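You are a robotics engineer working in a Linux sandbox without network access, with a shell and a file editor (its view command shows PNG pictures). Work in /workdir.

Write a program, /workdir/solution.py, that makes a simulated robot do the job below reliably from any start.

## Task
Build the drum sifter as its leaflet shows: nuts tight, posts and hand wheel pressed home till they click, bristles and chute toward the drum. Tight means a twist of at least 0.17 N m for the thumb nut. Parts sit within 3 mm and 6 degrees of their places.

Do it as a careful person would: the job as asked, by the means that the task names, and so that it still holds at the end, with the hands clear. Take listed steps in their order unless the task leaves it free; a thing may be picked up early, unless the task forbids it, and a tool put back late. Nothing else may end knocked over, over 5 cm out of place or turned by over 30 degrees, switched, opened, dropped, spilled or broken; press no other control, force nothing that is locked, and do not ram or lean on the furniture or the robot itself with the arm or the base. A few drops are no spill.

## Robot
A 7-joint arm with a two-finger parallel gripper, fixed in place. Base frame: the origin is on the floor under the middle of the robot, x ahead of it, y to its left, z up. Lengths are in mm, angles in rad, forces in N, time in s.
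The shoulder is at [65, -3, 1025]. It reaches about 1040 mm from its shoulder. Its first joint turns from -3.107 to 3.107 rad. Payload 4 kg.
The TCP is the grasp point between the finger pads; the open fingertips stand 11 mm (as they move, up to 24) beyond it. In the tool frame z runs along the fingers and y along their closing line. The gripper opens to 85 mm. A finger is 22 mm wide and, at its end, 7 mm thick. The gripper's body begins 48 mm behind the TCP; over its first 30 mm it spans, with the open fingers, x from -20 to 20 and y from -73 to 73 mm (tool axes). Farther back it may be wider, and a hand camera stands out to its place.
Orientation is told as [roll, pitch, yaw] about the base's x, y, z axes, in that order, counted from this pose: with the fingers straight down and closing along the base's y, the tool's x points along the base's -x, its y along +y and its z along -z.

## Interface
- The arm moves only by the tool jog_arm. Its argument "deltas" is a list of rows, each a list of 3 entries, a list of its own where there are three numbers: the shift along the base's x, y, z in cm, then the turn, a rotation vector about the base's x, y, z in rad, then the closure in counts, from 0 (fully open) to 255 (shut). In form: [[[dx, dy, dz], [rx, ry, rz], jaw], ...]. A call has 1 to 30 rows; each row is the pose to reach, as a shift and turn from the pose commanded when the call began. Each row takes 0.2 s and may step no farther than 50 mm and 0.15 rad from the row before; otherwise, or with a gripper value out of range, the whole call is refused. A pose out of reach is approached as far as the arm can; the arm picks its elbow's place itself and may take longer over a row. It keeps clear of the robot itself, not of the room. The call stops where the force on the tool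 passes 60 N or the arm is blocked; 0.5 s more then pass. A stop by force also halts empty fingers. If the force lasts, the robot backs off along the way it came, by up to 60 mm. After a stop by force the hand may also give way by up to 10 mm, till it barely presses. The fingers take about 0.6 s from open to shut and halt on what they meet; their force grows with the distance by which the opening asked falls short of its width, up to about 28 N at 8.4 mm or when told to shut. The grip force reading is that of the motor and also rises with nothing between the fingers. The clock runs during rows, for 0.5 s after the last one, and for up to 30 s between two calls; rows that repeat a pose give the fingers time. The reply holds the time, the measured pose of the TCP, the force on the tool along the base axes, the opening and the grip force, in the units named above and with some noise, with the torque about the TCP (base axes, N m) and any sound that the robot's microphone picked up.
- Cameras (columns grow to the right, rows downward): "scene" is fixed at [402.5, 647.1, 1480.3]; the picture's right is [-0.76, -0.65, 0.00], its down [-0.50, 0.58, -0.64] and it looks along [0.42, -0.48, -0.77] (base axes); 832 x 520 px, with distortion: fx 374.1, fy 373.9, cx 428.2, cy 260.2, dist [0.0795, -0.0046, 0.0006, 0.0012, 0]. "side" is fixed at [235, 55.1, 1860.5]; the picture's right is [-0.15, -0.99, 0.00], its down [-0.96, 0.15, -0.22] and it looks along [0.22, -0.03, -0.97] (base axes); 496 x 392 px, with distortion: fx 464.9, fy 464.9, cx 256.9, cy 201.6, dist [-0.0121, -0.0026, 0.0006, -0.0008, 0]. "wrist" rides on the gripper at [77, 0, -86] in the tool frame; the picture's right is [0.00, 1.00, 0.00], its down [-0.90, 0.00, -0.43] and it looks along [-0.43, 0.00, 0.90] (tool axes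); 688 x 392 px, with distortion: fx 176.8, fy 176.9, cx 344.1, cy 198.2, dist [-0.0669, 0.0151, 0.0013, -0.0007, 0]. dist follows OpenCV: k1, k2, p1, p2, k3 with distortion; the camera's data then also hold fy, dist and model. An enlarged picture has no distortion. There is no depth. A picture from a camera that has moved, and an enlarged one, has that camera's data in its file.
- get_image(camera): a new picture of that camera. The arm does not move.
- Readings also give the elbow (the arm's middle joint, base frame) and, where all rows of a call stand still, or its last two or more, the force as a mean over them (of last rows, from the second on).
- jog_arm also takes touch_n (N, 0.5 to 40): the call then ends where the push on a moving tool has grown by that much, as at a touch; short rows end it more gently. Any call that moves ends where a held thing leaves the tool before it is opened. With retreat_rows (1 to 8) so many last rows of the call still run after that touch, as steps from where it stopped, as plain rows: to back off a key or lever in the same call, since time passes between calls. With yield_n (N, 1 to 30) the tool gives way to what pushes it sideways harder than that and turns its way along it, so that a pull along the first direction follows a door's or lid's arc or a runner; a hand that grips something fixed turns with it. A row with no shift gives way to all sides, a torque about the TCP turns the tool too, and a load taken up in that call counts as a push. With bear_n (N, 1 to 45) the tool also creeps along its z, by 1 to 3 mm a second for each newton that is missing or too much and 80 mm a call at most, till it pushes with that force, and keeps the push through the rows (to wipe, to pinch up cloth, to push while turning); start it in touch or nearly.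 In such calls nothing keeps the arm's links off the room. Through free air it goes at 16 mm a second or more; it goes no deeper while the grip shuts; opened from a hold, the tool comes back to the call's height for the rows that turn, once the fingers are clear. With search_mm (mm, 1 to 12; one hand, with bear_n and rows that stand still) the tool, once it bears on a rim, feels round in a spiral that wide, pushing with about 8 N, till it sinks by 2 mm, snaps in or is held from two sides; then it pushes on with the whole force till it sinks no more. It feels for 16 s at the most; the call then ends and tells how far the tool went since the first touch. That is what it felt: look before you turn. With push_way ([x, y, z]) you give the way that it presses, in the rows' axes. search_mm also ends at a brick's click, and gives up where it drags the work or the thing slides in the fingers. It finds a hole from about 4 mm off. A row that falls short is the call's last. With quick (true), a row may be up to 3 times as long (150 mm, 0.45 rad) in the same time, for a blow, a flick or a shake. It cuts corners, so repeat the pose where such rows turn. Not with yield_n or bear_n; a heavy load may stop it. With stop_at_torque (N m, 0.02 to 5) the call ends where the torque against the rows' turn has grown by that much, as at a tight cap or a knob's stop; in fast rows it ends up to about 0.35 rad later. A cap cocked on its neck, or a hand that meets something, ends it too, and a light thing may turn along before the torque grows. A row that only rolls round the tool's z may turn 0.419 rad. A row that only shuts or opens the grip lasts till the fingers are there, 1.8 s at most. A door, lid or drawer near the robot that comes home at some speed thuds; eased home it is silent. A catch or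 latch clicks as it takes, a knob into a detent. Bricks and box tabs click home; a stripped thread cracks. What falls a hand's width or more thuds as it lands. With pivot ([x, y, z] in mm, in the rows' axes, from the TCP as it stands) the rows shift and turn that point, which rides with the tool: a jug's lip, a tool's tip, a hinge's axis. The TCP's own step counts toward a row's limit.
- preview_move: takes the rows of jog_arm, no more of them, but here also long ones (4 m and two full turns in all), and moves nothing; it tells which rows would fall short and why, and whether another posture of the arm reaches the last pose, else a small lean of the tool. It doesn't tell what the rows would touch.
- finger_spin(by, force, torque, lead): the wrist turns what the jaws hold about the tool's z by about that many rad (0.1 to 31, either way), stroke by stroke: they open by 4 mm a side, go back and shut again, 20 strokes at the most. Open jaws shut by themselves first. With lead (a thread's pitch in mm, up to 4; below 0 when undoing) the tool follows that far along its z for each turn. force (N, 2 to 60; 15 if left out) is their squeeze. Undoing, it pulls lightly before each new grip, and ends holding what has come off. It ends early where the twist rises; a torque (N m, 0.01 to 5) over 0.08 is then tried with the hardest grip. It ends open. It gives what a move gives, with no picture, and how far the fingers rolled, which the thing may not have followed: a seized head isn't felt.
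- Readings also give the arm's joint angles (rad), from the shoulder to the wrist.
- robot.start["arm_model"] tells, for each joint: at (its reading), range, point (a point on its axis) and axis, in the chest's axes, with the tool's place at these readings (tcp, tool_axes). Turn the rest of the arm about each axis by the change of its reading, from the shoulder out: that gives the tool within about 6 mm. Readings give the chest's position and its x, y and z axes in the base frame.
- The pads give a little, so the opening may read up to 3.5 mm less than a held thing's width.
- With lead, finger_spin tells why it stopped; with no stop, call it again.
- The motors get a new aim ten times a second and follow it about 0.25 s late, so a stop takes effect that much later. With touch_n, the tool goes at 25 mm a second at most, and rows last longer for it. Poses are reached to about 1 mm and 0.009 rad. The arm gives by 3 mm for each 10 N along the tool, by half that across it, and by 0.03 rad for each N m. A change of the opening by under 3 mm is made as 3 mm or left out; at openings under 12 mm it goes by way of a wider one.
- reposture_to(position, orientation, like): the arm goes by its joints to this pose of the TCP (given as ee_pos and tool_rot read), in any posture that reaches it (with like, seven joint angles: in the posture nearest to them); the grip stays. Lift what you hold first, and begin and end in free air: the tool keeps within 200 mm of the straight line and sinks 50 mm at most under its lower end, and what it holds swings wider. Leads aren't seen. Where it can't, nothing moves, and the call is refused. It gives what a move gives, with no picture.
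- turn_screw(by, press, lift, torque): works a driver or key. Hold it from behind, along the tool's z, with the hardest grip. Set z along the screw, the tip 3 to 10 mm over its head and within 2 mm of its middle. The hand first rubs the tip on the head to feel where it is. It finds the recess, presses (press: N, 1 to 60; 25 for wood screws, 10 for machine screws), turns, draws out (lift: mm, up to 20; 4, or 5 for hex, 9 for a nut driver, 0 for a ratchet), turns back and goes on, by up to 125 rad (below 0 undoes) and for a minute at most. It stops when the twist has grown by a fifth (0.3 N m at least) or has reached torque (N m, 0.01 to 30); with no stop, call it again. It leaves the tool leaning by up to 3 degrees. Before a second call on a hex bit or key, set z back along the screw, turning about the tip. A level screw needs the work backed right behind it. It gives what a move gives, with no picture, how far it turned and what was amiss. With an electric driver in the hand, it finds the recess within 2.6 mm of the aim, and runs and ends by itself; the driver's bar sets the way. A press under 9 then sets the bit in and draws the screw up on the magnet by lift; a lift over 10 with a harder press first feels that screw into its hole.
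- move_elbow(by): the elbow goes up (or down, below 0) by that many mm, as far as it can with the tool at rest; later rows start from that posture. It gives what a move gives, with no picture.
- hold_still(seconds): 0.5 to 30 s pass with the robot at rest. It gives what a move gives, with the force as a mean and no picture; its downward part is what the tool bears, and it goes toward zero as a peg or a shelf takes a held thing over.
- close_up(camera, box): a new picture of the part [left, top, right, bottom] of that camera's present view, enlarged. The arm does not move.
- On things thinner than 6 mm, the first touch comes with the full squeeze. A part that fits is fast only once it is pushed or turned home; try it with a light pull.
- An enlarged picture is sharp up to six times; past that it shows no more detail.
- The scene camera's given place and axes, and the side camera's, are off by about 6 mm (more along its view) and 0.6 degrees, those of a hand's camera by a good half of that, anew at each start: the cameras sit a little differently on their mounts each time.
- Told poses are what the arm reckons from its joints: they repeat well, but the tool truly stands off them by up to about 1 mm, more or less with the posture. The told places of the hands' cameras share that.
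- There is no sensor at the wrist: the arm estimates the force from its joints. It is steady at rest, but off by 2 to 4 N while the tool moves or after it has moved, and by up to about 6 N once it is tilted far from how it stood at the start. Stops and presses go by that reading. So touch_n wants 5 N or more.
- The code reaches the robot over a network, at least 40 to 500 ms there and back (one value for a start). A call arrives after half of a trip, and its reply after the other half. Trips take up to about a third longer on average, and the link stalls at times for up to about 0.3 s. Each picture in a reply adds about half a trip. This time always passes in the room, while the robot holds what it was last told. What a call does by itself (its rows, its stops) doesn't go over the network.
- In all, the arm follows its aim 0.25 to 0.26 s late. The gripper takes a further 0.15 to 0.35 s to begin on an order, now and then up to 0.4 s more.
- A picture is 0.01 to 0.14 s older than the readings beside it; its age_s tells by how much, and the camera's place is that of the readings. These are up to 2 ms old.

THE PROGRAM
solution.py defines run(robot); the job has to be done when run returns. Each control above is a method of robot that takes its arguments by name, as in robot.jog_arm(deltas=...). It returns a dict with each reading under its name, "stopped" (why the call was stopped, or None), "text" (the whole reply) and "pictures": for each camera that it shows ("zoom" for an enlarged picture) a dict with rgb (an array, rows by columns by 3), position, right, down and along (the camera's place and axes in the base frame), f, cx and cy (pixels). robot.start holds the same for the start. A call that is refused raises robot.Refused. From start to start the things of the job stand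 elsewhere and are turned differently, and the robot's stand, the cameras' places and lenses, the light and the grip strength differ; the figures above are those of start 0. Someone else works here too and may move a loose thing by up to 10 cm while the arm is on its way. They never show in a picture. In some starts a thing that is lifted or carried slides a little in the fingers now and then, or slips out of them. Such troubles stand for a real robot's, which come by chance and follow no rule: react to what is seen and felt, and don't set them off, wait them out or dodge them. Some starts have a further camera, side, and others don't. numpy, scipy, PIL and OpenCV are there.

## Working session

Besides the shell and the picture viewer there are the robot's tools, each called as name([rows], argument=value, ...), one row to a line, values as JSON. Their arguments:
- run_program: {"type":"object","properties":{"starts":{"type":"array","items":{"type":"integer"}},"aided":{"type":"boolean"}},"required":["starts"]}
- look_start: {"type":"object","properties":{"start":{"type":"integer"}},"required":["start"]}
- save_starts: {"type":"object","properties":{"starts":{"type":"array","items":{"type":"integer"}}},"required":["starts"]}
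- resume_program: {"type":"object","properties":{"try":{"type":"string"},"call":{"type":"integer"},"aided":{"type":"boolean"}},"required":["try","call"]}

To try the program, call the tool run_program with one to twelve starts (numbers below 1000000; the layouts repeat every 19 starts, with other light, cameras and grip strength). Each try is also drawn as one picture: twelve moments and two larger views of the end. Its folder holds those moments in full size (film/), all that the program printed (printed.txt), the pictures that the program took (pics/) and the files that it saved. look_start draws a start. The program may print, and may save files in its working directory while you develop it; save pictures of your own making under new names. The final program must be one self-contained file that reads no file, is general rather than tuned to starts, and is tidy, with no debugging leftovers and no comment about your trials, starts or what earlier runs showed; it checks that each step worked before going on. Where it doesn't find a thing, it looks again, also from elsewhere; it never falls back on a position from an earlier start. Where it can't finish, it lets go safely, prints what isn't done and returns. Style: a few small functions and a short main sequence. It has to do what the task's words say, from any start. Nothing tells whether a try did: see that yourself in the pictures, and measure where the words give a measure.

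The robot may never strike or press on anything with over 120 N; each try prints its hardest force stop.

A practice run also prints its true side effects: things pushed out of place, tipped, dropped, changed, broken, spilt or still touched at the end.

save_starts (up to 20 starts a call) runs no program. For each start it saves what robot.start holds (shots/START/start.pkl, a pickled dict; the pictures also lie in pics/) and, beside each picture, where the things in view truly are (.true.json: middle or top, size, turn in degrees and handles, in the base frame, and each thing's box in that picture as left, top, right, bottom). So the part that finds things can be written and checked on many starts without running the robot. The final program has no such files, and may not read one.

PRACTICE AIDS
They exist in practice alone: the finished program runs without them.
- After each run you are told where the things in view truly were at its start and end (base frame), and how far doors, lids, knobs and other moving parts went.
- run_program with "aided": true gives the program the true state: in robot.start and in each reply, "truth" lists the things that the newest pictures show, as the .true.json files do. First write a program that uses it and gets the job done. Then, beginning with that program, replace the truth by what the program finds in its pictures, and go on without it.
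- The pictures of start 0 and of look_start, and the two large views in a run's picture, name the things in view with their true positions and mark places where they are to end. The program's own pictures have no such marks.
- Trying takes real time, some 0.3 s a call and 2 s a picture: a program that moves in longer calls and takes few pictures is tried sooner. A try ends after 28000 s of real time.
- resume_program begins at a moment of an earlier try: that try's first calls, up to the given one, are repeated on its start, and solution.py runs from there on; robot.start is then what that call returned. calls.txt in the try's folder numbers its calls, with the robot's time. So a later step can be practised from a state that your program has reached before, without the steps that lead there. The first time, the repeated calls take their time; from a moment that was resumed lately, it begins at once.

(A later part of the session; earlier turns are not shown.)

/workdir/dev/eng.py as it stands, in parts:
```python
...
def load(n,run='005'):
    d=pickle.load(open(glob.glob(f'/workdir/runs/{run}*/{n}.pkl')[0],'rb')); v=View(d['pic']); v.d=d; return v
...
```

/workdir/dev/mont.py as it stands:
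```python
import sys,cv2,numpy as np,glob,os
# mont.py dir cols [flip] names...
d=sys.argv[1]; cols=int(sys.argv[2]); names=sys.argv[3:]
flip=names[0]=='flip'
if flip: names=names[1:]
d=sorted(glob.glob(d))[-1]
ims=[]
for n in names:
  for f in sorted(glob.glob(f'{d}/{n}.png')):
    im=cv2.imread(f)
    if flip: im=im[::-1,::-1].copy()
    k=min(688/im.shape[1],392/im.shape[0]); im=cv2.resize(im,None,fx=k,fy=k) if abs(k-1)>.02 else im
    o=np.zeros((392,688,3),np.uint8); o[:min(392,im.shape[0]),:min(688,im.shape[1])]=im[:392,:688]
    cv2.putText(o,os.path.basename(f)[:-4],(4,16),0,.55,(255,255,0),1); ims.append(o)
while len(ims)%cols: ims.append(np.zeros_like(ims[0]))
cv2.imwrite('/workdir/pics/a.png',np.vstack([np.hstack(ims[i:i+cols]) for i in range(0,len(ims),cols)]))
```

run_program(starts=[10,11,12,13,14,15,16,17,18])

```text
start 10: the program ran to its end; ended at 56 s after 44 calls; force stops 0; side effects: none; picture: runs/014_start10/film.png
truly, at the start (base frame, mm): long catch pan middle [414.0, 204.0, 755.0], turned -92.0 degrees; short catch pan middle [405.0, 95.0, 755.0], turned -90.0 degrees; drum stand middle [627.0, 494.0, 799.0], turned -92.0 degrees; axle keeper middle [493.0, 470.0, 755.0], turned -125.0 degrees; drum stand middle [625.0, 444.0, 799.0], turned -92.0 degrees; axle keeper middle [455.0, 573.0, 746.0], turned 67.0 degrees; mesh drum middle [380.0, -111.0, 802.0], turned -173.0 degrees; drum brush middle [530.0, -153.0, 758.0], turned 92.0 degrees; feed hopper middle [348.0, 441.0, 784.0], turned -155.0 degrees; thumb nut middle [693.0, 607.0, 747.0], turned -96.0 degrees; thumb nut middle [784.0, 390.0, 747.0], turned 106.0 degrees; thumb nut middle [330.0, 313.0, 747.0], turned -59.0 degrees; thumb nut middle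 [699.0, 231.0, 747.0], turned 14.0 degrees; hand wheel middle [776.0, -148.0, 752.0], turned -12.0 degrees; metal post middle [653.0, -97.0, 824.0], turned -99.0 degrees; metal post middle [645.0, -147.0, 824.0], turned -99.0 degrees
truly, at the end (base frame, mm): long catch pan middle [414.0, 204.0, 755.0], turned -92.0 degrees; short catch pan middle [405.0, 95.0, 755.0], turned -90.0 degrees; drum stand middle [627.0, 494.0, 799.0], turned -92.0 degrees; axle keeper middle [493.0, 470.0, 755.0], turned -125.0 degrees; drum stand middle [625.0, 444.0, 799.0], turned -92.0 degrees; axle keeper middle [455.0, 573.0, 746.0], turned 67.0 degrees; mesh drum middle [380.0, -111.0, 802.0], turned -173.0 degrees; drum brush middle [530.0, -153.0, 758.0], turned 92.0 degrees; feed hopper middle [348.0, 441.0, 784.0], turned -155.0 degrees; thumb nut middle [693.0, 607.0, 747.0], turned -96.0 degrees; thumb nut middle [784.0, 390.0, 747.0], turned 106.0 degrees; thumb nut middle [330.0, 313.0, 747.0], turned -59.0 degrees; thumb nut middle [699.0, 231.0, 747.0], turned 14.0 degrees; hand wheel middle [776.0, -148.0, 752.0], turned -12.0 degrees; metal post middle [653.0, -97.0, 824.0], turned -99.0 degrees; metal post middle [645.0, -147.0, 824.0], turned -99.0 degrees

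start 11: the program ran to its end; ended at 50 s after 39 calls; force stops 0; side effects: none; picture: runs/014_start11/film.png
truly, at the start (base frame, mm): long catch pan middle [387.0, 159.0, 755.0], turned 3.0 degrees; short catch pan middle [402.0, -3.0, 755.0], turned -80.0 degrees; drum stand middle [605.0, 405.0, 799.0], turned -90.0 degrees; axle keeper middle [562.0, 512.0, 746.0], turned -70.0 degrees; drum stand middle [605.0, 355.0, 799.0], turned -90.0 degrees; axle keeper middle [756.0, 380.0, 746.0], turned 114.0 degrees; mesh drum middle [390.0, -231.0, 802.0], turned 172.0 degrees; drum brush middle [544.0, -202.0, 758.0], turned -90.0 degrees; feed hopper middle [387.0, 305.0, 787.0], turned 0.0 degrees; thumb nut middle [384.0, 449.0, 747.0], turned 159.0 degrees; thumb nut middle [448.0, 322.0, 747.0], turned 114.0 degrees; thumb nut middle [320.0, 277.0, 747.0], turned -35.0 degrees; thumb nut middle [477.0, 444.0, 751.0], turned 7.0 degrees; hand wheel middle [760.0, -363.0, 752.0], turned -48.0 degrees; metal post middle [650.0, -152.0, 824.0], turned -90.0 degrees; metal post middle [650.0, -202.0, 824.0], turned -90.0 degrees
truly, at the end (base frame, mm): long catch pan middle [387.0, 159.0, 755.0], turned 3.0 degrees; short catch pan middle [402.0, -3.0, 755.0], turned -80.0 degrees; drum stand middle [605.0, 405.0, 799.0], turned -90.0 degrees; axle keeper middle [562.0, 512.0, 746.0], turned -70.0 degrees; drum stand middle [605.0, 355.0, 799.0], turned -90.0 degrees; axle keeper middle [756.0, 380.0, 746.0], turned 114.0 degrees; mesh drum middle [390.0, -231.0, 802.0], turned 172.0 degrees; drum brush middle [544.0, -202.0, 758.0], turned -90.0 degrees; feed hopper middle [387.0, 305.0, 787.0], turned 0.0 degrees; thumb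 nut middle [384.0, 449.0, 747.0], turned 159.0 degrees; thumb nut middle [448.0, 322.0, 747.0], turned 114.0 degrees; thumb nut middle [320.0, 277.0, 747.0], turned -35.0 degrees; thumb nut middle [477.0, 444.0, 751.0], turned 7.0 degrees; hand wheel middle [760.0, -363.0, 752.0], turned -48.0 degrees; metal post middle [650.0, -152.0, 824.0], turned -90.0 degrees; metal post middle [650.0, -202.0, 824.0], turned -90.0 degrees

start 12: the program ran to its end; ended at 43 s after 39 calls; force stops 0; side effects: none; picture: runs/014_start12/film.png
truly, at the start (base frame, mm): long catch pan middle [350.0, 228.0, 755.0], turned -11.0 degrees; short catch pan middle [346.0, 91.0, 755.0], turned -105.0 degrees; drum stand middle [541.0, 519.0, 799.0], turned -85.0 degrees; axle keeper middle [588.0, 354.0, 755.0], turned 83.0 degrees; drum stand middle [546.0, 469.0, 799.0], turned -85.0 degrees; axle keeper middle [446.0, 383.0, 755.0], turned 74.0 degrees; mesh drum middle [341.0, -132.0, 802.0], turned -172.0 degrees; drum brush middle [483.0, -100.0, 758.0], turned -91.0 degrees; feed hopper middle [332.0, 444.0, 787.0], turned -8.0 degrees; thumb nut middle [722.0, 429.0, 747.0], turned -152.0 degrees; thumb nut middle [508.0, 588.0, 747.0], turned 6.0 degrees; thumb nut middle [665.0, 381.0, 747.0], turned -77.0 degrees; thumb nut middle [395.0, 611.0, 747.0], turned -164.0 degrees; hand wheel middle [464.0, -261.0, 752.0], turned 175.0 degrees; metal post middle [590.0, -52.0, 824.0], turned -91.0 degrees; metal post middle [589.0, -102.0, 824.0], turned -91.0 degrees
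truly, at the end (base frame, mm): long catch pan middle [350.0, 228.0, 755.0], turned -11.0 degrees; short catch pan middle [346.0, 91.0, 755.0], turned -105.0 degrees; drum stand middle [541.0, 519.0, 799.0], turned -85.0 degrees; axle keeper middle [588.0, 354.0, 755.0], turned 83.0 degrees; drum stand middle [546.0, 469.0, 799.0], turned -85.0 degrees; axle keeper middle [446.0, 383.0, 755.0], turned 74.0 degrees; mesh drum middle [341.0, -132.0, 802.0], turned -172.0 degrees; drum brush middle [483.0, -100.0, 758.0], turned -91.0 degrees; feed hopper middle [332.0, 444.0, 787.0], turned -8.0 degrees; thumb nut middle [722.0, 429.0, 747.0], turned -152.0 degrees; thumb nut middle [508.0, 588.0, 747.0], turned 6.0 degrees; thumb nut middle [665.0, 381.0, 747.0], turned -77.0 degrees; thumb nut middle [395.0, 611.0, 747.0], turned -164.0 degrees; hand wheel middle [464.0, -261.0, 752.0], turned 175.0 degrees; metal post middle [590.0, -52.0, 824.0], turned -91.0 degrees; metal post middle [589.0, -102.0, 824.0], turned -91.0 degrees

start 13: the program ran to its end; ended at 52 s after 39 calls; force stops 0; side effects: none; picture: runs/014_start13/film.png
truly, at the start (base frame, mm): long catch pan middle [341.0, 145.0, 755.0], turned 85.0 degrees; short catch pan middle [325.0, 28.0, 755.0], turned -89.0 degrees; drum stand middle [555.0, 405.0, 799.0], turned -90.0 degrees; axle keeper middle [675.0, 298.0, 746.0], turned 167.0 degrees; drum stand middle [555.0, 355.0, 799.0], turned -90.0 degrees; axle keeper middle [528.0, 453.0, 746.0], turned -80.0 degrees; mesh drum middle [324.0, -211.0, 802.0], turned 179.0 degrees; drum brush middle [502.0, -206.0, 758.0], turned -90.0 degrees; feed hopper middle [327.0, 349.0, 787.0], turned 16.0 degrees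; thumb nut middle [665.0, 382.0, 747.0], turned 47.0 degrees; thumb nut middle [753.0, 396.0, 747.0], turned -80.0 degrees; thumb nut middle [494.0, 250.0, 756.0], turned 146.0 degrees; thumb nut middle [643.0, 99.0, 747.0], turned -88.0 degrees; hand wheel middle [753.0, -288.0, 752.0], turned -108.0 degrees; metal post middle [608.0, -155.0, 824.0], turned -90.0 degrees; metal post middle [608.0, -205.0, 824.0], turned -90.0 degrees
truly, at the end (base frame, mm): long catch pan middle [341.0, 145.0, 755.0], turned 85.0 degrees; short catch pan middle [325.0, 28.0, 755.0], turned -89.0 degrees; drum stand middle [555.0, 405.0, 799.0], turned -90.0 degrees; axle keeper middle [675.0, 298.0, 746.0], turned 167.0 degrees; drum stand middle [555.0, 355.0, 799.0], turned -90.0 degrees; axle keeper middle [528.0, 453.0, 746.0], turned -80.0 degrees; mesh drum middle [324.0, -211.0, 802.0], turned 179.0 degrees; drum brush middle [502.0, -206.0, 758.0], turned -90.0 degrees; feed hopper middle [327.0, 349.0, 787.0], turned 16.0 degrees; thumb nut middle [665.0, 382.0, 747.0], turned 47.0 degrees; thumb nut middle [753.0, 396.0, 747.0], turned -80.0 degrees; thumb nut middle [494.0, 250.0, 756.0], turned 146.0 degrees; thumb nut middle [643.0, 99.0, 747.0], turned -88.0 degrees; hand wheel middle [753.0, -288.0, 752.0], turned -108.0 degrees; metal post middle [608.0, -155.0, 824.0], turned -90.0 degrees; metal post middle [608.0, -205.0, 824.0], turned -90.0 degrees

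start 14: the program ran to its end; ended at 50 s after 44 calls; force stops 0; side effects: none; picture: runs/014_start14/film.png
truly, at the start (base frame, mm): long catch pan middle [402.0, 251.0, 755.0], turned 8.0 degrees; short catch pan middle [379.0, 135.0, 755.0], turned -103.0 degrees; drum stand middle [589.0, 521.0, 799.0], turned -87.0 degrees; axle keeper middle [532.0, 593.0, 746.0], turned 121.0 degrees; drum stand middle [592.0, 471.0, 799.0], turned -87.0 degrees; axle keeper middle [688.0, 365.0, 746.0], turned -176.0 degrees; mesh drum middle [383.0, -118.0, 802.0], turned -171.0 degrees; drum brush middle [556.0, -134.0, 758.0], turned -95.0 degrees; feed hopper middle [408.0, 567.0, 761.0], turned -168.0 degrees; thumb nut middle [532.0, 422.0, 756.0], turned -84.0 degrees; thumb nut middle [771.0, 423.0, 747.0], turned 100.0 degrees; thumb nut middle [695.0, 191.0, 747.0], turned 73.0 degrees; thumb nut middle [478.0, 423.0, 756.0], turned -22.0 degrees; hand wheel middle [528.0, -252.0, 761.0], turned 25.0 degrees; metal post middle [666.0, -93.0, 824.0], turned -95.0 degrees; metal post middle [662.0, -143.0, 824.0], turned -95.0 degrees
truly, at the end (base frame, mm): long catch pan middle [402.0, 251.0, 755.0], turned 8.0 degrees; short catch pan middle [379.0, 135.0, 755.0], turned -103.0 degrees; drum stand middle [589.0, 521.0, 799.0], turned -87.0 degrees; axle keeper middle [532.0, 593.0, 746.0], turned 121.0 degrees; drum stand middle [592.0, 471.0, 799.0], turned -87.0 degrees; axle keeper middle [688.0, 365.0, 746.0], turned -176.0 degrees; mesh drum middle [383.0, -118.0, 802.0], turned -171.0 degrees; drum brush middle [556.0, -134.0, 758.0], turned -95.0 degrees; feed hopper middle [408.0, 567.0, 761.0], turned -168.0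 degrees; thumb nut middle [532.0, 422.0, 756.0], turned -84.0 degrees; thumb nut middle [771.0, 423.0, 747.0], turned 100.0 degrees; thumb nut middle [695.0, 191.0, 747.0], turned 73.0 degrees; thumb nut middle [478.0, 423.0, 756.0], turned -22.0 degrees; hand wheel middle [528.0, -252.0, 761.0], turned 25.0 degrees; metal post middle [666.0, -93.0, 824.0], turned -95.0 degrees; metal post middle [662.0, -143.0, 824.0], turned -95.0 degrees

start 15: the program ran to its end; ended at 48 s after 39 calls; force stops 0; side effects: none; picture: runs/014_start15/film.png
truly, at the start (base frame, mm): long catch pan middle [351.0, 151.0, 755.0], turned -171.0 degrees; short catch pan middle [339.0, 25.0, 755.0], turned -91.0 degrees; drum stand middle [532.0, 471.0, 799.0], turned -85.0 degrees; axle keeper middle [542.0, 371.0, 755.0], turned -85.0 degrees; drum stand middle [537.0, 421.0, 799.0], turned -85.0 degrees; axle keeper middle [651.0, 510.0, 746.0], turned -2.0 degrees; mesh drum middle [351.0, -174.0, 802.0], turned 179.0 degrees; drum brush middle [502.0, -156.0, 758.0], turned -90.0 degrees; feed hopper middle [337.0, 355.0, 787.0], turned 0.0 degrees; thumb nut middle [647.0, 345.0, 747.0], turned -161.0 degrees; thumb nut middle [742.0, 360.0, 747.0], turned -159.0 degrees; thumb nut middle [703.0, 424.0, 747.0], turned 141.0 degrees; thumb nut middle [340.0, 463.0, 747.0], turned -155.0 degrees; hand wheel middle [516.0, -301.0, 753.0], turned 164.0 degrees; metal post middle [608.0, -105.0, 824.0], turned -90.0 degrees; metal post middle [608.0, -155.0, 824.0], turned -90.0 degrees
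truly, at the end (base frame, mm): long catch pan middle [351.0, 151.0, 755.0], turned -171.0 degrees; short catch pan middle [339.0, 25.0, 755.0], turned -91.0 degrees; drum stand middle [532.0, 471.0, 799.0], turned -85.0 degrees; axle keeper middle [542.0, 371.0, 755.0], turned -85.0 degrees; drum stand middle [537.0, 421.0, 799.0], turned -85.0 degrees; axle keeper middle [651.0, 510.0, 746.0], turned -2.0 degrees; mesh drum middle [351.0, -174.0, 802.0], turned 179.0 degrees; drum brush middle [502.0, -156.0, 758.0], turned -90.0 degrees; feed hopper middle [337.0, 355.0, 787.0], turned 0.0 degrees; thumb nut middle [647.0, 345.0, 747.0], turned -161.0 degrees; thumb nut middle [742.0, 360.0, 747.0], turned -159.0 degrees; thumb nut middle [703.0, 424.0, 747.0], turned 141.0 degrees; thumb nut middle [340.0, 463.0, 747.0], turned -155.0 degrees; hand wheel middle [516.0, -301.0, 753.0], turned 164.0 degrees; metal post middle [608.0, -105.0, 824.0], turned -90.0 degrees; metal post middle [608.0, -155.0, 824.0], turned -90.0 degrees

start 16: the program ran to its end; ended at 39 s after 39 calls; force stops 0; side effects: none; picture: runs/014_start16/film.png
truly, at the start (base frame, mm): long catch pan middle [266.0, 362.0, 755.0], turned -111.0 degrees; short catch pan middle [344.0, 270.0, 755.0], turned -47.0 degrees; drum stand middle [218.0, 716.0, 799.0], turned -43.0 degrees; axle keeper middle [306.0, 620.0, 755.0], turned -135.0 degrees; drum stand middle [254.0, 681.0, 799.0], turned -43.0 degrees; axle keeper middle [215.0, 808.0, 746.0], turned 153.0 degrees; mesh drum middle [486.0, 124.0, 802.0], turned -142.0 degrees; drum brush middle [603.0, 221.0, 758.0], turned 145.0 degrees; feed hopper middle [110.0, 526.0, 787.0], turned 45.0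 degrees; thumb nut middle [179.0, 575.0, 756.0], turned -109.0 degrees; thumb nut middle [39.0, 690.0, 747.0], turned -119.0 degrees; thumb nut middle [27.0, 512.0, 747.0], turned -84.0 degrees; thumb nut middle [233.0, 597.0, 756.0], turned 139.0 degrees; hand wheel middle [707.0, 129.0, 752.0], turned 94.0 degrees; metal post middle [646.0, 356.0, 824.0], turned -45.0 degrees; metal post middle [681.0, 320.0, 824.0], turned -45.0 degrees
truly, at the end (base frame, mm): long catch pan middle [266.0, 362.0, 755.0], turned -111.0 degrees; short catch pan middle [344.0, 270.0, 755.0], turned -47.0 degrees; drum stand middle [218.0, 716.0, 799.0], turned -43.0 degrees; axle keeper middle [306.0, 620.0, 755.0], turned -135.0 degrees; drum stand middle [254.0, 681.0, 799.0], turned -43.0 degrees; axle keeper middle [215.0, 808.0, 746.0], turned 153.0 degrees; mesh drum middle [486.0, 124.0, 802.0], turned -142.0 degrees; drum brush middle [603.0, 221.0, 758.0], turned 145.0 degrees; feed hopper middle [110.0, 526.0, 787.0], turned 45.0 degrees; thumb nut middle [179.0, 575.0, 756.0], turned -109.0 degrees; thumb nut middle [39.0, 690.0, 747.0], turned -119.0 degrees; thumb nut middle [27.0, 512.0, 747.0], turned -84.0 degrees; thumb nut middle [233.0, 597.0, 756.0], turned 139.0 degrees; hand wheel middle [707.0, 129.0, 752.0], turned 94.0 degrees; metal post middle [646.0, 356.0, 824.0], turned -45.0 degrees; metal post middle [681.0, 320.0, 824.0], turned -45.0 degrees

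start 17: the program ran to its end; ended at 42 s after 39 calls; force stops 0; side effects: none; picture: runs/014_start17/film.png
truly, at the start (base frame, mm): long catch pan middle [387.0, 114.0, 755.0], turned -59.0 degrees; short catch pan middle [391.0, -37.0, 755.0], turned -98.0 degrees; drum stand middle [605.0, 405.0, 799.0], turned -90.0 degrees; axle keeper middle [695.0, 477.0, 746.0], turned -17.0 degrees; drum stand middle [605.0, 355.0, 799.0], turned -90.0 degrees; axle keeper middle [569.0, 279.0, 755.0], turned -119.0 degrees; mesh drum middle [374.0, -238.0, 802.0], turned -180.0 degrees; drum brush middle [533.0, -227.0, 758.0], turned -98.0 degrees; feed hopper middle [391.0, 311.0, 787.0], turned 4.0 degrees; thumb nut middle [322.0, 298.0, 747.0], turned 32.0 degrees; thumb nut middle [517.0, 490.0, 747.0], turned 155.0 degrees; thumb nut middle [733.0, 290.0, 747.0], turned -107.0 degrees; thumb nut middle [425.0, 464.0, 747.0], turned 69.0 degrees; hand wheel middle [685.0, -360.0, 752.0], turned 3.0 degrees; metal post middle [658.0, -155.0, 824.0], turned -90.0 degrees; metal post middle [658.0, -205.0, 824.0], turned -90.0 degrees
truly, at the end (base frame, mm): long catch pan middle [387.0, 114.0, 755.0], turned -59.0 degrees; short catch pan middle [391.0, -37.0, 755.0], turned -98.0 degrees; drum stand middle [605.0, 405.0, 799.0], turned -90.0 degrees; axle keeper middle [695.0, 477.0, 746.0], turned -17.0 degrees; drum stand middle [605.0, 355.0, 799.0], turned -90.0 degrees; axle keeper middle [569.0, 279.0, 755.0], turned -119.0 degrees; mesh drum middle [374.0, -238.0, 802.0], turned -180.0 degrees; drum brush middle [533.0, -227.0, 758.0], turned -98.0 degrees; feed hopper middle [391.0, 311.0, 787.0], turned 4.0 degrees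; thumb nut middle [322.0, 298.0, 747.0], turned 32.0 degrees; thumb nut middle [517.0, 490.0, 747.0], turned 155.0 degrees; thumb nut middle [733.0, 290.0, 747.0], turned -107.0 degrees; thumb nut middle [425.0, 464.0, 747.0], turned 69.0 degrees; hand wheel middle [685.0, -360.0, 752.0], turned 3.0 degrees; metal post middle [658.0, -155.0, 824.0], turned -90.0 degrees; metal post middle [658.0, -205.0, 824.0], turned -90.0 degrees

start 18: the program ran to its end; ended at 44 s after 39 calls; force stops 0; side effects: none; picture: runs/014_start18/film.png
truly, at the start (base frame, mm): long catch pan middle [190.0, 372.0, 755.0], turned -41.0 degrees; short catch pan middle [272.0, 277.0, 755.0], turned -40.0 degrees; drum stand middle [141.0, 714.0, 799.0], turned -45.0 degrees; axle keeper middle [276.0, 654.0, 755.0], turned -167.0 degrees; drum stand middle [177.0, 679.0, 799.0], turned -45.0 degrees; axle keeper middle [213.0, 857.0, 746.0], turned -24.0 degrees; mesh drum middle [436.0, 86.0, 802.0], turned -139.0 degrees; drum brush middle [517.0, 221.0, 758.0], turned -46.0 degrees; feed hopper middle [58.0, 489.0, 787.0], turned 45.0 degrees; thumb nut middle [235.0, 569.0, 756.0], turned 128.0 degrees; thumb nut middle [40.0, 414.0, 747.0], turned 14.0 degrees; thumb nut middle [107.0, 634.0, 756.0], turned 134.0 degrees; thumb nut middle [98.0, 532.0, 747.0], turned 141.0 degrees; hand wheel middle [704.0, 371.0, 752.0], turned 110.0 degrees; metal post middle [558.0, 331.0, 824.0], turned -46.0 degrees; metal post middle [593.0, 295.0, 824.0], turned -46.0 degrees
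truly, at the end (base frame, mm): long catch pan middle [190.0, 372.0, 755.0], turned -41.0 degrees; short catch pan middle [272.0, 277.0, 755.0], turned -40.0 degrees; drum stand middle [141.0, 714.0, 799.0], turned -45.0 degrees; axle keeper middle [276.0, 654.0, 755.0], turned -167.0 degrees; drum stand middle [177.0, 679.0, 799.0], turned -45.0 degrees; axle keeper middle [213.0, 857.0, 746.0], turned -24.0 degrees; mesh drum middle [436.0, 86.0, 802.0], turned -139.0 degrees; drum brush middle [517.0, 221.0, 758.0], turned -46.0 degrees; feed hopper middle [58.0, 489.0, 787.0], turned 45.0 degrees; thumb nut middle [235.0, 569.0, 756.0], turned 128.0 degrees; thumb nut middle [40.0, 414.0, 747.0], turned 14.0 degrees; thumb nut middle [107.0, 634.0, 756.0], turned 134.0 degrees; thumb nut middle [98.0, 532.0, 747.0], turned 141.0 degrees; hand wheel middle [704.0, 371.0, 752.0], turned 110.0 degrees; metal post middle [558.0, 331.0, 824.0], turned -46.0 degrees; metal post middle [593.0, 295.0, 824.0], turned -46.0 degrees
```

```bash
cd /workdir; mkdir -p sv; for d in runs/013_start* runs/014_start*; do s=${d##*start}; cp $d/survey.pkl sv/$s.pkl; done; python3 - <<'EOF'
import pickle,cv2,numpy as np
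d=pickle.load(open('sv/7.pkl','rb'))
ims=[cv2.resize(v['pic']['rgb'][:,:,::-1],None,fx=.6,fy=.6,interpolation=cv2.INTER_AREA) for v in d['views']]
ims.append(ims[0]*0)
cv2.imwrite('pics/a.png',np.vstack([np.hstack(ims[i:i+4]) for i in range(0,20,4)]))
print(d['views'][0]['pic'].keys(), d['views'][0]['pic']['rgb'].shape, d['start']['pictures']['scene'].keys())
EOF
```

```text
dict_keys(['position', 'right', 'down', 'along', 'f', 'cx', 'cy', 'age_s', 'rgb']) (389, 688, 3) dict_keys(['position', 'right', 'down', 'along', 'f', 'cx', 'cy', 'fy', 'dist', 'model', 'age_s', 'rgb'])
```

View /workdir/pics/a.png

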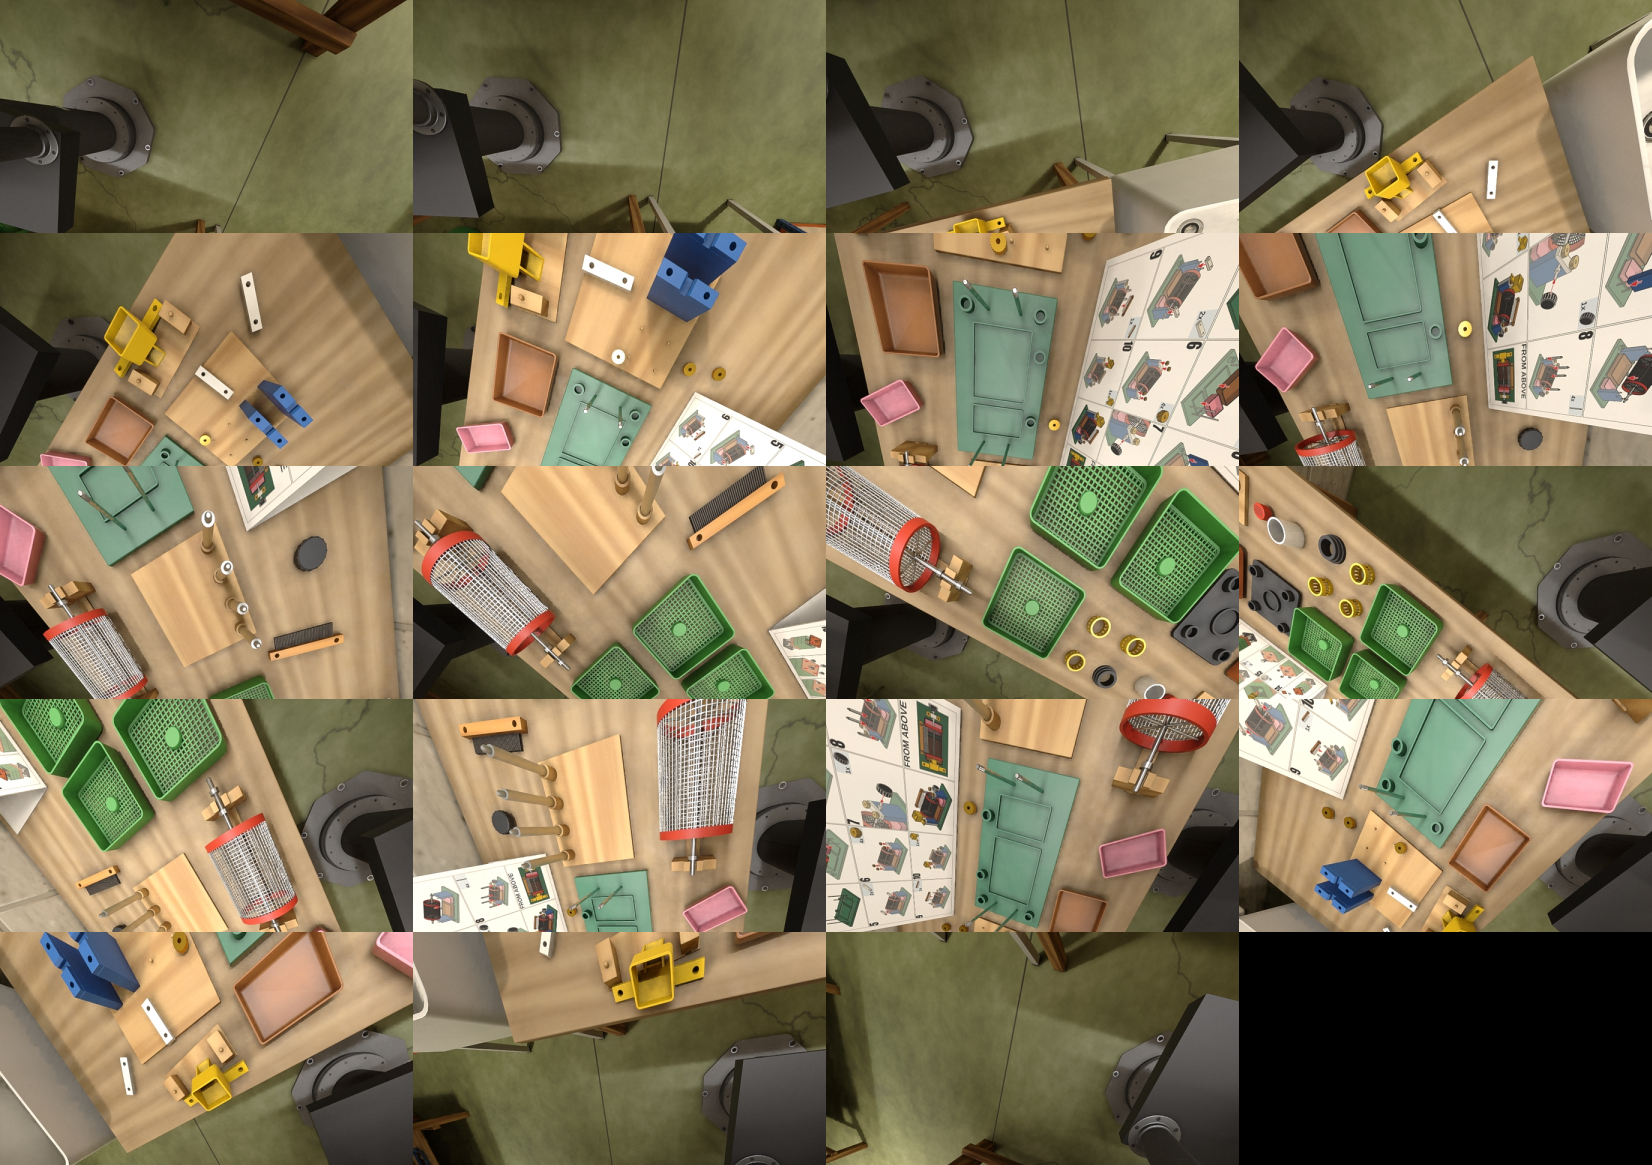

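```bash
cd /workdir; cat dev/m1.py dev/m2.py dev/m3.py dev/mh.py; python3 dev/mont.py 'runs/005*' 3 flip hop0 hop1 hop2 hop3 hop4 wheel1 nut1 drum2 stand2
```

```text
from eng import *
np.set_printoptions(precision=4,suppress=True,linewidth=150)
def build(L,W,H,x1,hx1,hy1,x2,hx2,h,w,sx,sy,bx1,bx2,by,sh,ro,ri,rx1,rx2,ry,top,rr,rt):
    def sock(x,y): return lathe([(ro,H),(ro,sh),(ri,sh),(ri,sh-.3)],shift(x,y))
    def rim(x,hx,hy): return tub([(hx+w,hy+w,4,H),(hx+w,hy+w,4,h),(hx,hy,2,h),(hx,hy,2,H)],shift(x,0))
    def rod(x,y): return lathe([(rr,H),(rr,top-1.5),(rt,top),(0,top)],shift(x,y))
    return [block(-L,L,-W,W,0,H),rim(x1,hx1,hy1),rim(x2,hx2,hy1)]+[sock(*p) for p in[(sx,sy),(sx,-sy),(bx1,by),(bx2,by)]]+[rod(x,y) for x in(rx1,rx2) for y in(-ry,ry)]
P=dict(L=150,W=85,H=18,x1=-36,hx1=62,hy1=49,x2=72,hx2=30,h=21,w=2,sx=-123,sy=61,bx1=-62,bx2=62,by=69,sh=30,ro=11,ri=7.5,rx1=-123,rx2=123,ry=27,top=140,rr=3,rt=2)
V=[load(f'base{i}') for i in range(8)]+[load(f'base{i}','004') for i in range(2)]
P.update(rx1=-120,rx2=120,sx=-120,sy=60,bx1=-60,bx2=60,by=68,w=2.5,hx1=61.5,hx2=29.5,hy1=49.5,x1=-37,x2=71,sh=33,top=142,H=17,h=21)
sh,T,cal,pv=fitdims(build,{k:(v,1e-4 if k in('rx1','rx2','w') else 2) for k,v in P.items()},V,shift(574,46,740)@turn(z=-np.pi/2),[5,5,1e-5,1e-5,1e-5,.02],np.array([-2.1,2.3,2.4,-.0054,.003,.0025]),calsig=1,reach=(5,3,2,2,2))
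print(cal); print(pv)
np.save('cal0.npy',cal)
sheet([draw(V[i],[(sh,T)],2) for i in [9,3]],1)
from eng import *
import sys
np.set_printoptions(precision=4,suppress=True,linewidth=150)
cal=np.load('cal0.npy'); d=np.pi/180
def F(build,P,names,T,ts=(3,3,.01,1e-5,1e-5,.03),fixed=(),**k):
    V=[load(*n.split(':')) for n in names.split()]
    sh,T,_,pv=fitdims(build,{k:(v,1e-4 if k in fixed else 1.5) for k,v in P.items()},V,T,ts,cal,pervsig=(.2,.0007),**k); return [(v,sh,T) for v in V]
def crop(v,sh,T,k=2):
    uv=v.px(apply(inv(v.cam)@T,sh.X)); c=(np.clip(uv,0,[688,389]).max(0)+np.clip(uv,0,[688,389]).min(0))/2; ext=np.ptp(np.clip(uv,0,[688,389]),axis=0)+20
    k=min(660/ext[0],440/ext[1],4); im=draw(v,[(sh,T)],k)
    return cv2.getRectSubPix(im,(660,440),tuple(c*k))
out=[]
def stand(hx,hy,H,y,r,n,nd,c):
    return [block(-hx,hx,-hy,hy,0,H),hole(0,y,H,r),hole(0,-y,H,r),block(-hx,hx,-c,c,H-.1,H)]
print('stand');o=F(stand,dict(hx=9,hy=40,H=100,y=27,r=3.7,n=4.5,nd=9,c=8),'stand1 stand2 stand0:004 stand1:004 stand2:004',shift(605,355,749)@turn(z=-90*d)); out+=[o[1],o[2]]
def keeper(hx,hy,H,y,r): return [block(-hx,hx,-hy,hy,0,H),hole(0,y,H,r),hole(0,-y,H,r)]
print('keeper');o=F(keeper,dict(hx=9,hy=40,H=12,y=27,r=3.7),'keep0 nut0:004 stand2 hop1',shift(506,329,749)@turn(z=-12*d)); out+=[o[1]]
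def pan(hx,hy,H,t,w,r): return [tub([(0,0,0,0),(hx-t,hy-t,r,0),(hx,hy,r,H),(hx-w,hy-w,r-w,H),(hx-w-t,hy-w-t,r-w,2.5),(0,0,0,2.5)])]
print('long');o=F(pan,dict(hx=62,hy=50,H=30,t=4,w=2.5,r=6),'pan0 pan1 pan2 pan0:004 base3',shift(416,143,740)@turn(z=-88*d),reach=(4,3,2,2)); out+=[o[2]]
print('short');o=F(pan,dict(hx=30,hy=50,H=30,t=4,w=2.5,r=6),'pan1 pan2 pan0:004 pan1:004 base2',shift(380,-1,740)@turn(z=108*d),reach=(4,3,2,2)); out+=[o[3]]
def brush(hx,hy,H,x,r,bx,by,z0,z1): return [block(-hx,hx,-hy,hy,0,H),hole(x,0,H,r),hole(-x,0,H,r),block(-bx,bx,-by,-hy,z0,z1)]
print('brush');o=F(brush,dict(hx=74,hy=9,H=18,x=60,r=4.7,bx=55,by=35,z0=5,z1=13),'brush0 brush1 brush0:004 brush1:004',shift(565,-206,749)@turn(z=-90*d)); out+=[o[1]]
def wheel(r,z0,H,c): return [lathe([(0,z0),(r-c,z0),(r,z0+c),(r,H-c),(r-c,H),(0,H)])]
print('wheel');o=F(wheel,dict(r=23,z0=7,H=25,c=2),'wheel0 wheel1 post0:004 post1:004 brush1:004',shift(563,-371,740),(3,3,.01,1e-5,1e-5,1e-5)); out+=[o[1]]
def nut(r,z0,H,h): return [lathe([(0,z0),(r,z0),(r,H),(h,H),(h,H-.3)])]
print('nut');o=F(nut,dict(r=11,z0=5,H=15,h=3),'stand2:004 stand2 hop1 nut1',shift(509,398,749),(3,3,.01,1e-5,1e-5,1e-5),reach=(5,3,2)); out+=[o[0]]
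def post(r,z,H,r2,z2,r3,ro,ri,zh): return [lathe([(r,0),(r,z),(r2,z),(r2,z2),(r3,H),(0,H)]),lathe([(ro,0),(ro,zh),(ri,zh),(ri,zh-.3)])]
print('post');o=F(post,dict(r=7,z=138,H=150,r2=4,z2=146,r3=2,ro=11,ri=8,zh=28),'post1 post0:004 post1:004',shift(658,-255,749),(3,3,.01,.005,.005,1e-5)); out+=[o[1]]
sheet([crop(*o) for o in out],3)
from mh import *
def hop(hx,hy,z0,z1,w,r,b0,b1,bz0,bz1,by,hxx,hr):
    return [tub([(hx,hy,r,z0-.1),(hx,hy,r,z0),(hx,hy,r,z1),(hx-w,hy-w,r-w,z1),(hx-w,hy-w,r-w,z1-20)]),block(b0,b1,-by,by,bz0,bz1),hole(hxx,60,bz1,hr),hole(hxx,-60,bz1,hr)]
o=F(hop,dict(hx=28,hy=30,z0=-1,z1=39,w=2.5,r=5,b0=-22,b1=-2,bz0=-7,bz1=-1,by=72,hxx=-12,hr=5),'hop1 hop2 hop3 hop4 hop0:004 hop1:004 hop2:004 hop3:004',shift(405,332,784.5)@turn(z=-8*d)@turn(y=12*d),(2,2,2,.05,.05,.03),fixed=('z1','w'),reach=(20,14,10,6,4,3,2))
out=[o[i] for i in (1,2,3,5,6,7)]
def drum(R,a0,a1,b0,b1,ri,r,e0,e1,c0,c1,c2,cw,cr):
    ring=lambda a,b: lathe([(ri,a+1),(ri,a),(R,a),(R,b),(ri,b),(ri,b-1)],n=48)
    col=lambda c: lathe([(r,c-cw),(cr,c-cw),(cr,c+cw),(r,c+cw)])
    return [ring(a0,a1),ring(b0,b1),lathe([(0,e0),(r,e0),(r,-85),(0,-85)]),lathe([(0,85),(r,85),(r,e1),(0,e1)]),col(c0),col(c1),col(c2)]
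o=F(drum,dict(R=52,a0=-80,a1=-66,b0=66,b1=80,ri=47,r=4,e0=-136,e1=160,c0=-106,c1=106,c2=136,cw=3,cr=7),'drum0 drum1 drum2 drum3 drum4 drum5',shift(376.8,-220,802.5)@turn(z=-94*d)@turn(y=90*d),(2,2,2,.02,.02,1e-5),fixed=('c1',),reach=(10,6,4,3,2),plain=[lathe([(49,-70),(49,70)])])
out+=[o[i] for i in (1,2,3)]
sheet([crop(*o) for o in out],3)
from eng import *
import sys
np.set_printoptions(precision=4,suppress=True,linewidth=150)
cal=np.load('cal0.npy'); d=np.pi/180
def F(build,P,names,T,ts=(3,3,.01,1e-5,1e-5,.03),fixed=(),**k):
    V=[load(*n.split(':')) for n in names.split()]
    sh,T,_,pv=fitdims(build,{k:(v,1e-4 if k in fixed else 1.5) for k,v in P.items()},V,T,ts,cal,pervsig=(.2,.0007),**k); return [(v,sh,T) for v in V]
def crop(v,sh,T,k=2):
    uv=v.px(apply(inv(v.cam)@T,sh.X)); c=(np.clip(uv,0,[688,389]).max(0)+np.clip(uv,0,[688,389]).min(0))/2; ext=np.ptp(np.clip(uv,0,[688,389]),axis=0)+20
    k=min(660/ext[0],440/ext[1],4); im=draw(v,[(sh,T)],k)
    return cv2.getRectSubPix(im,(660,440),tuple(c*k))
out=[]
```

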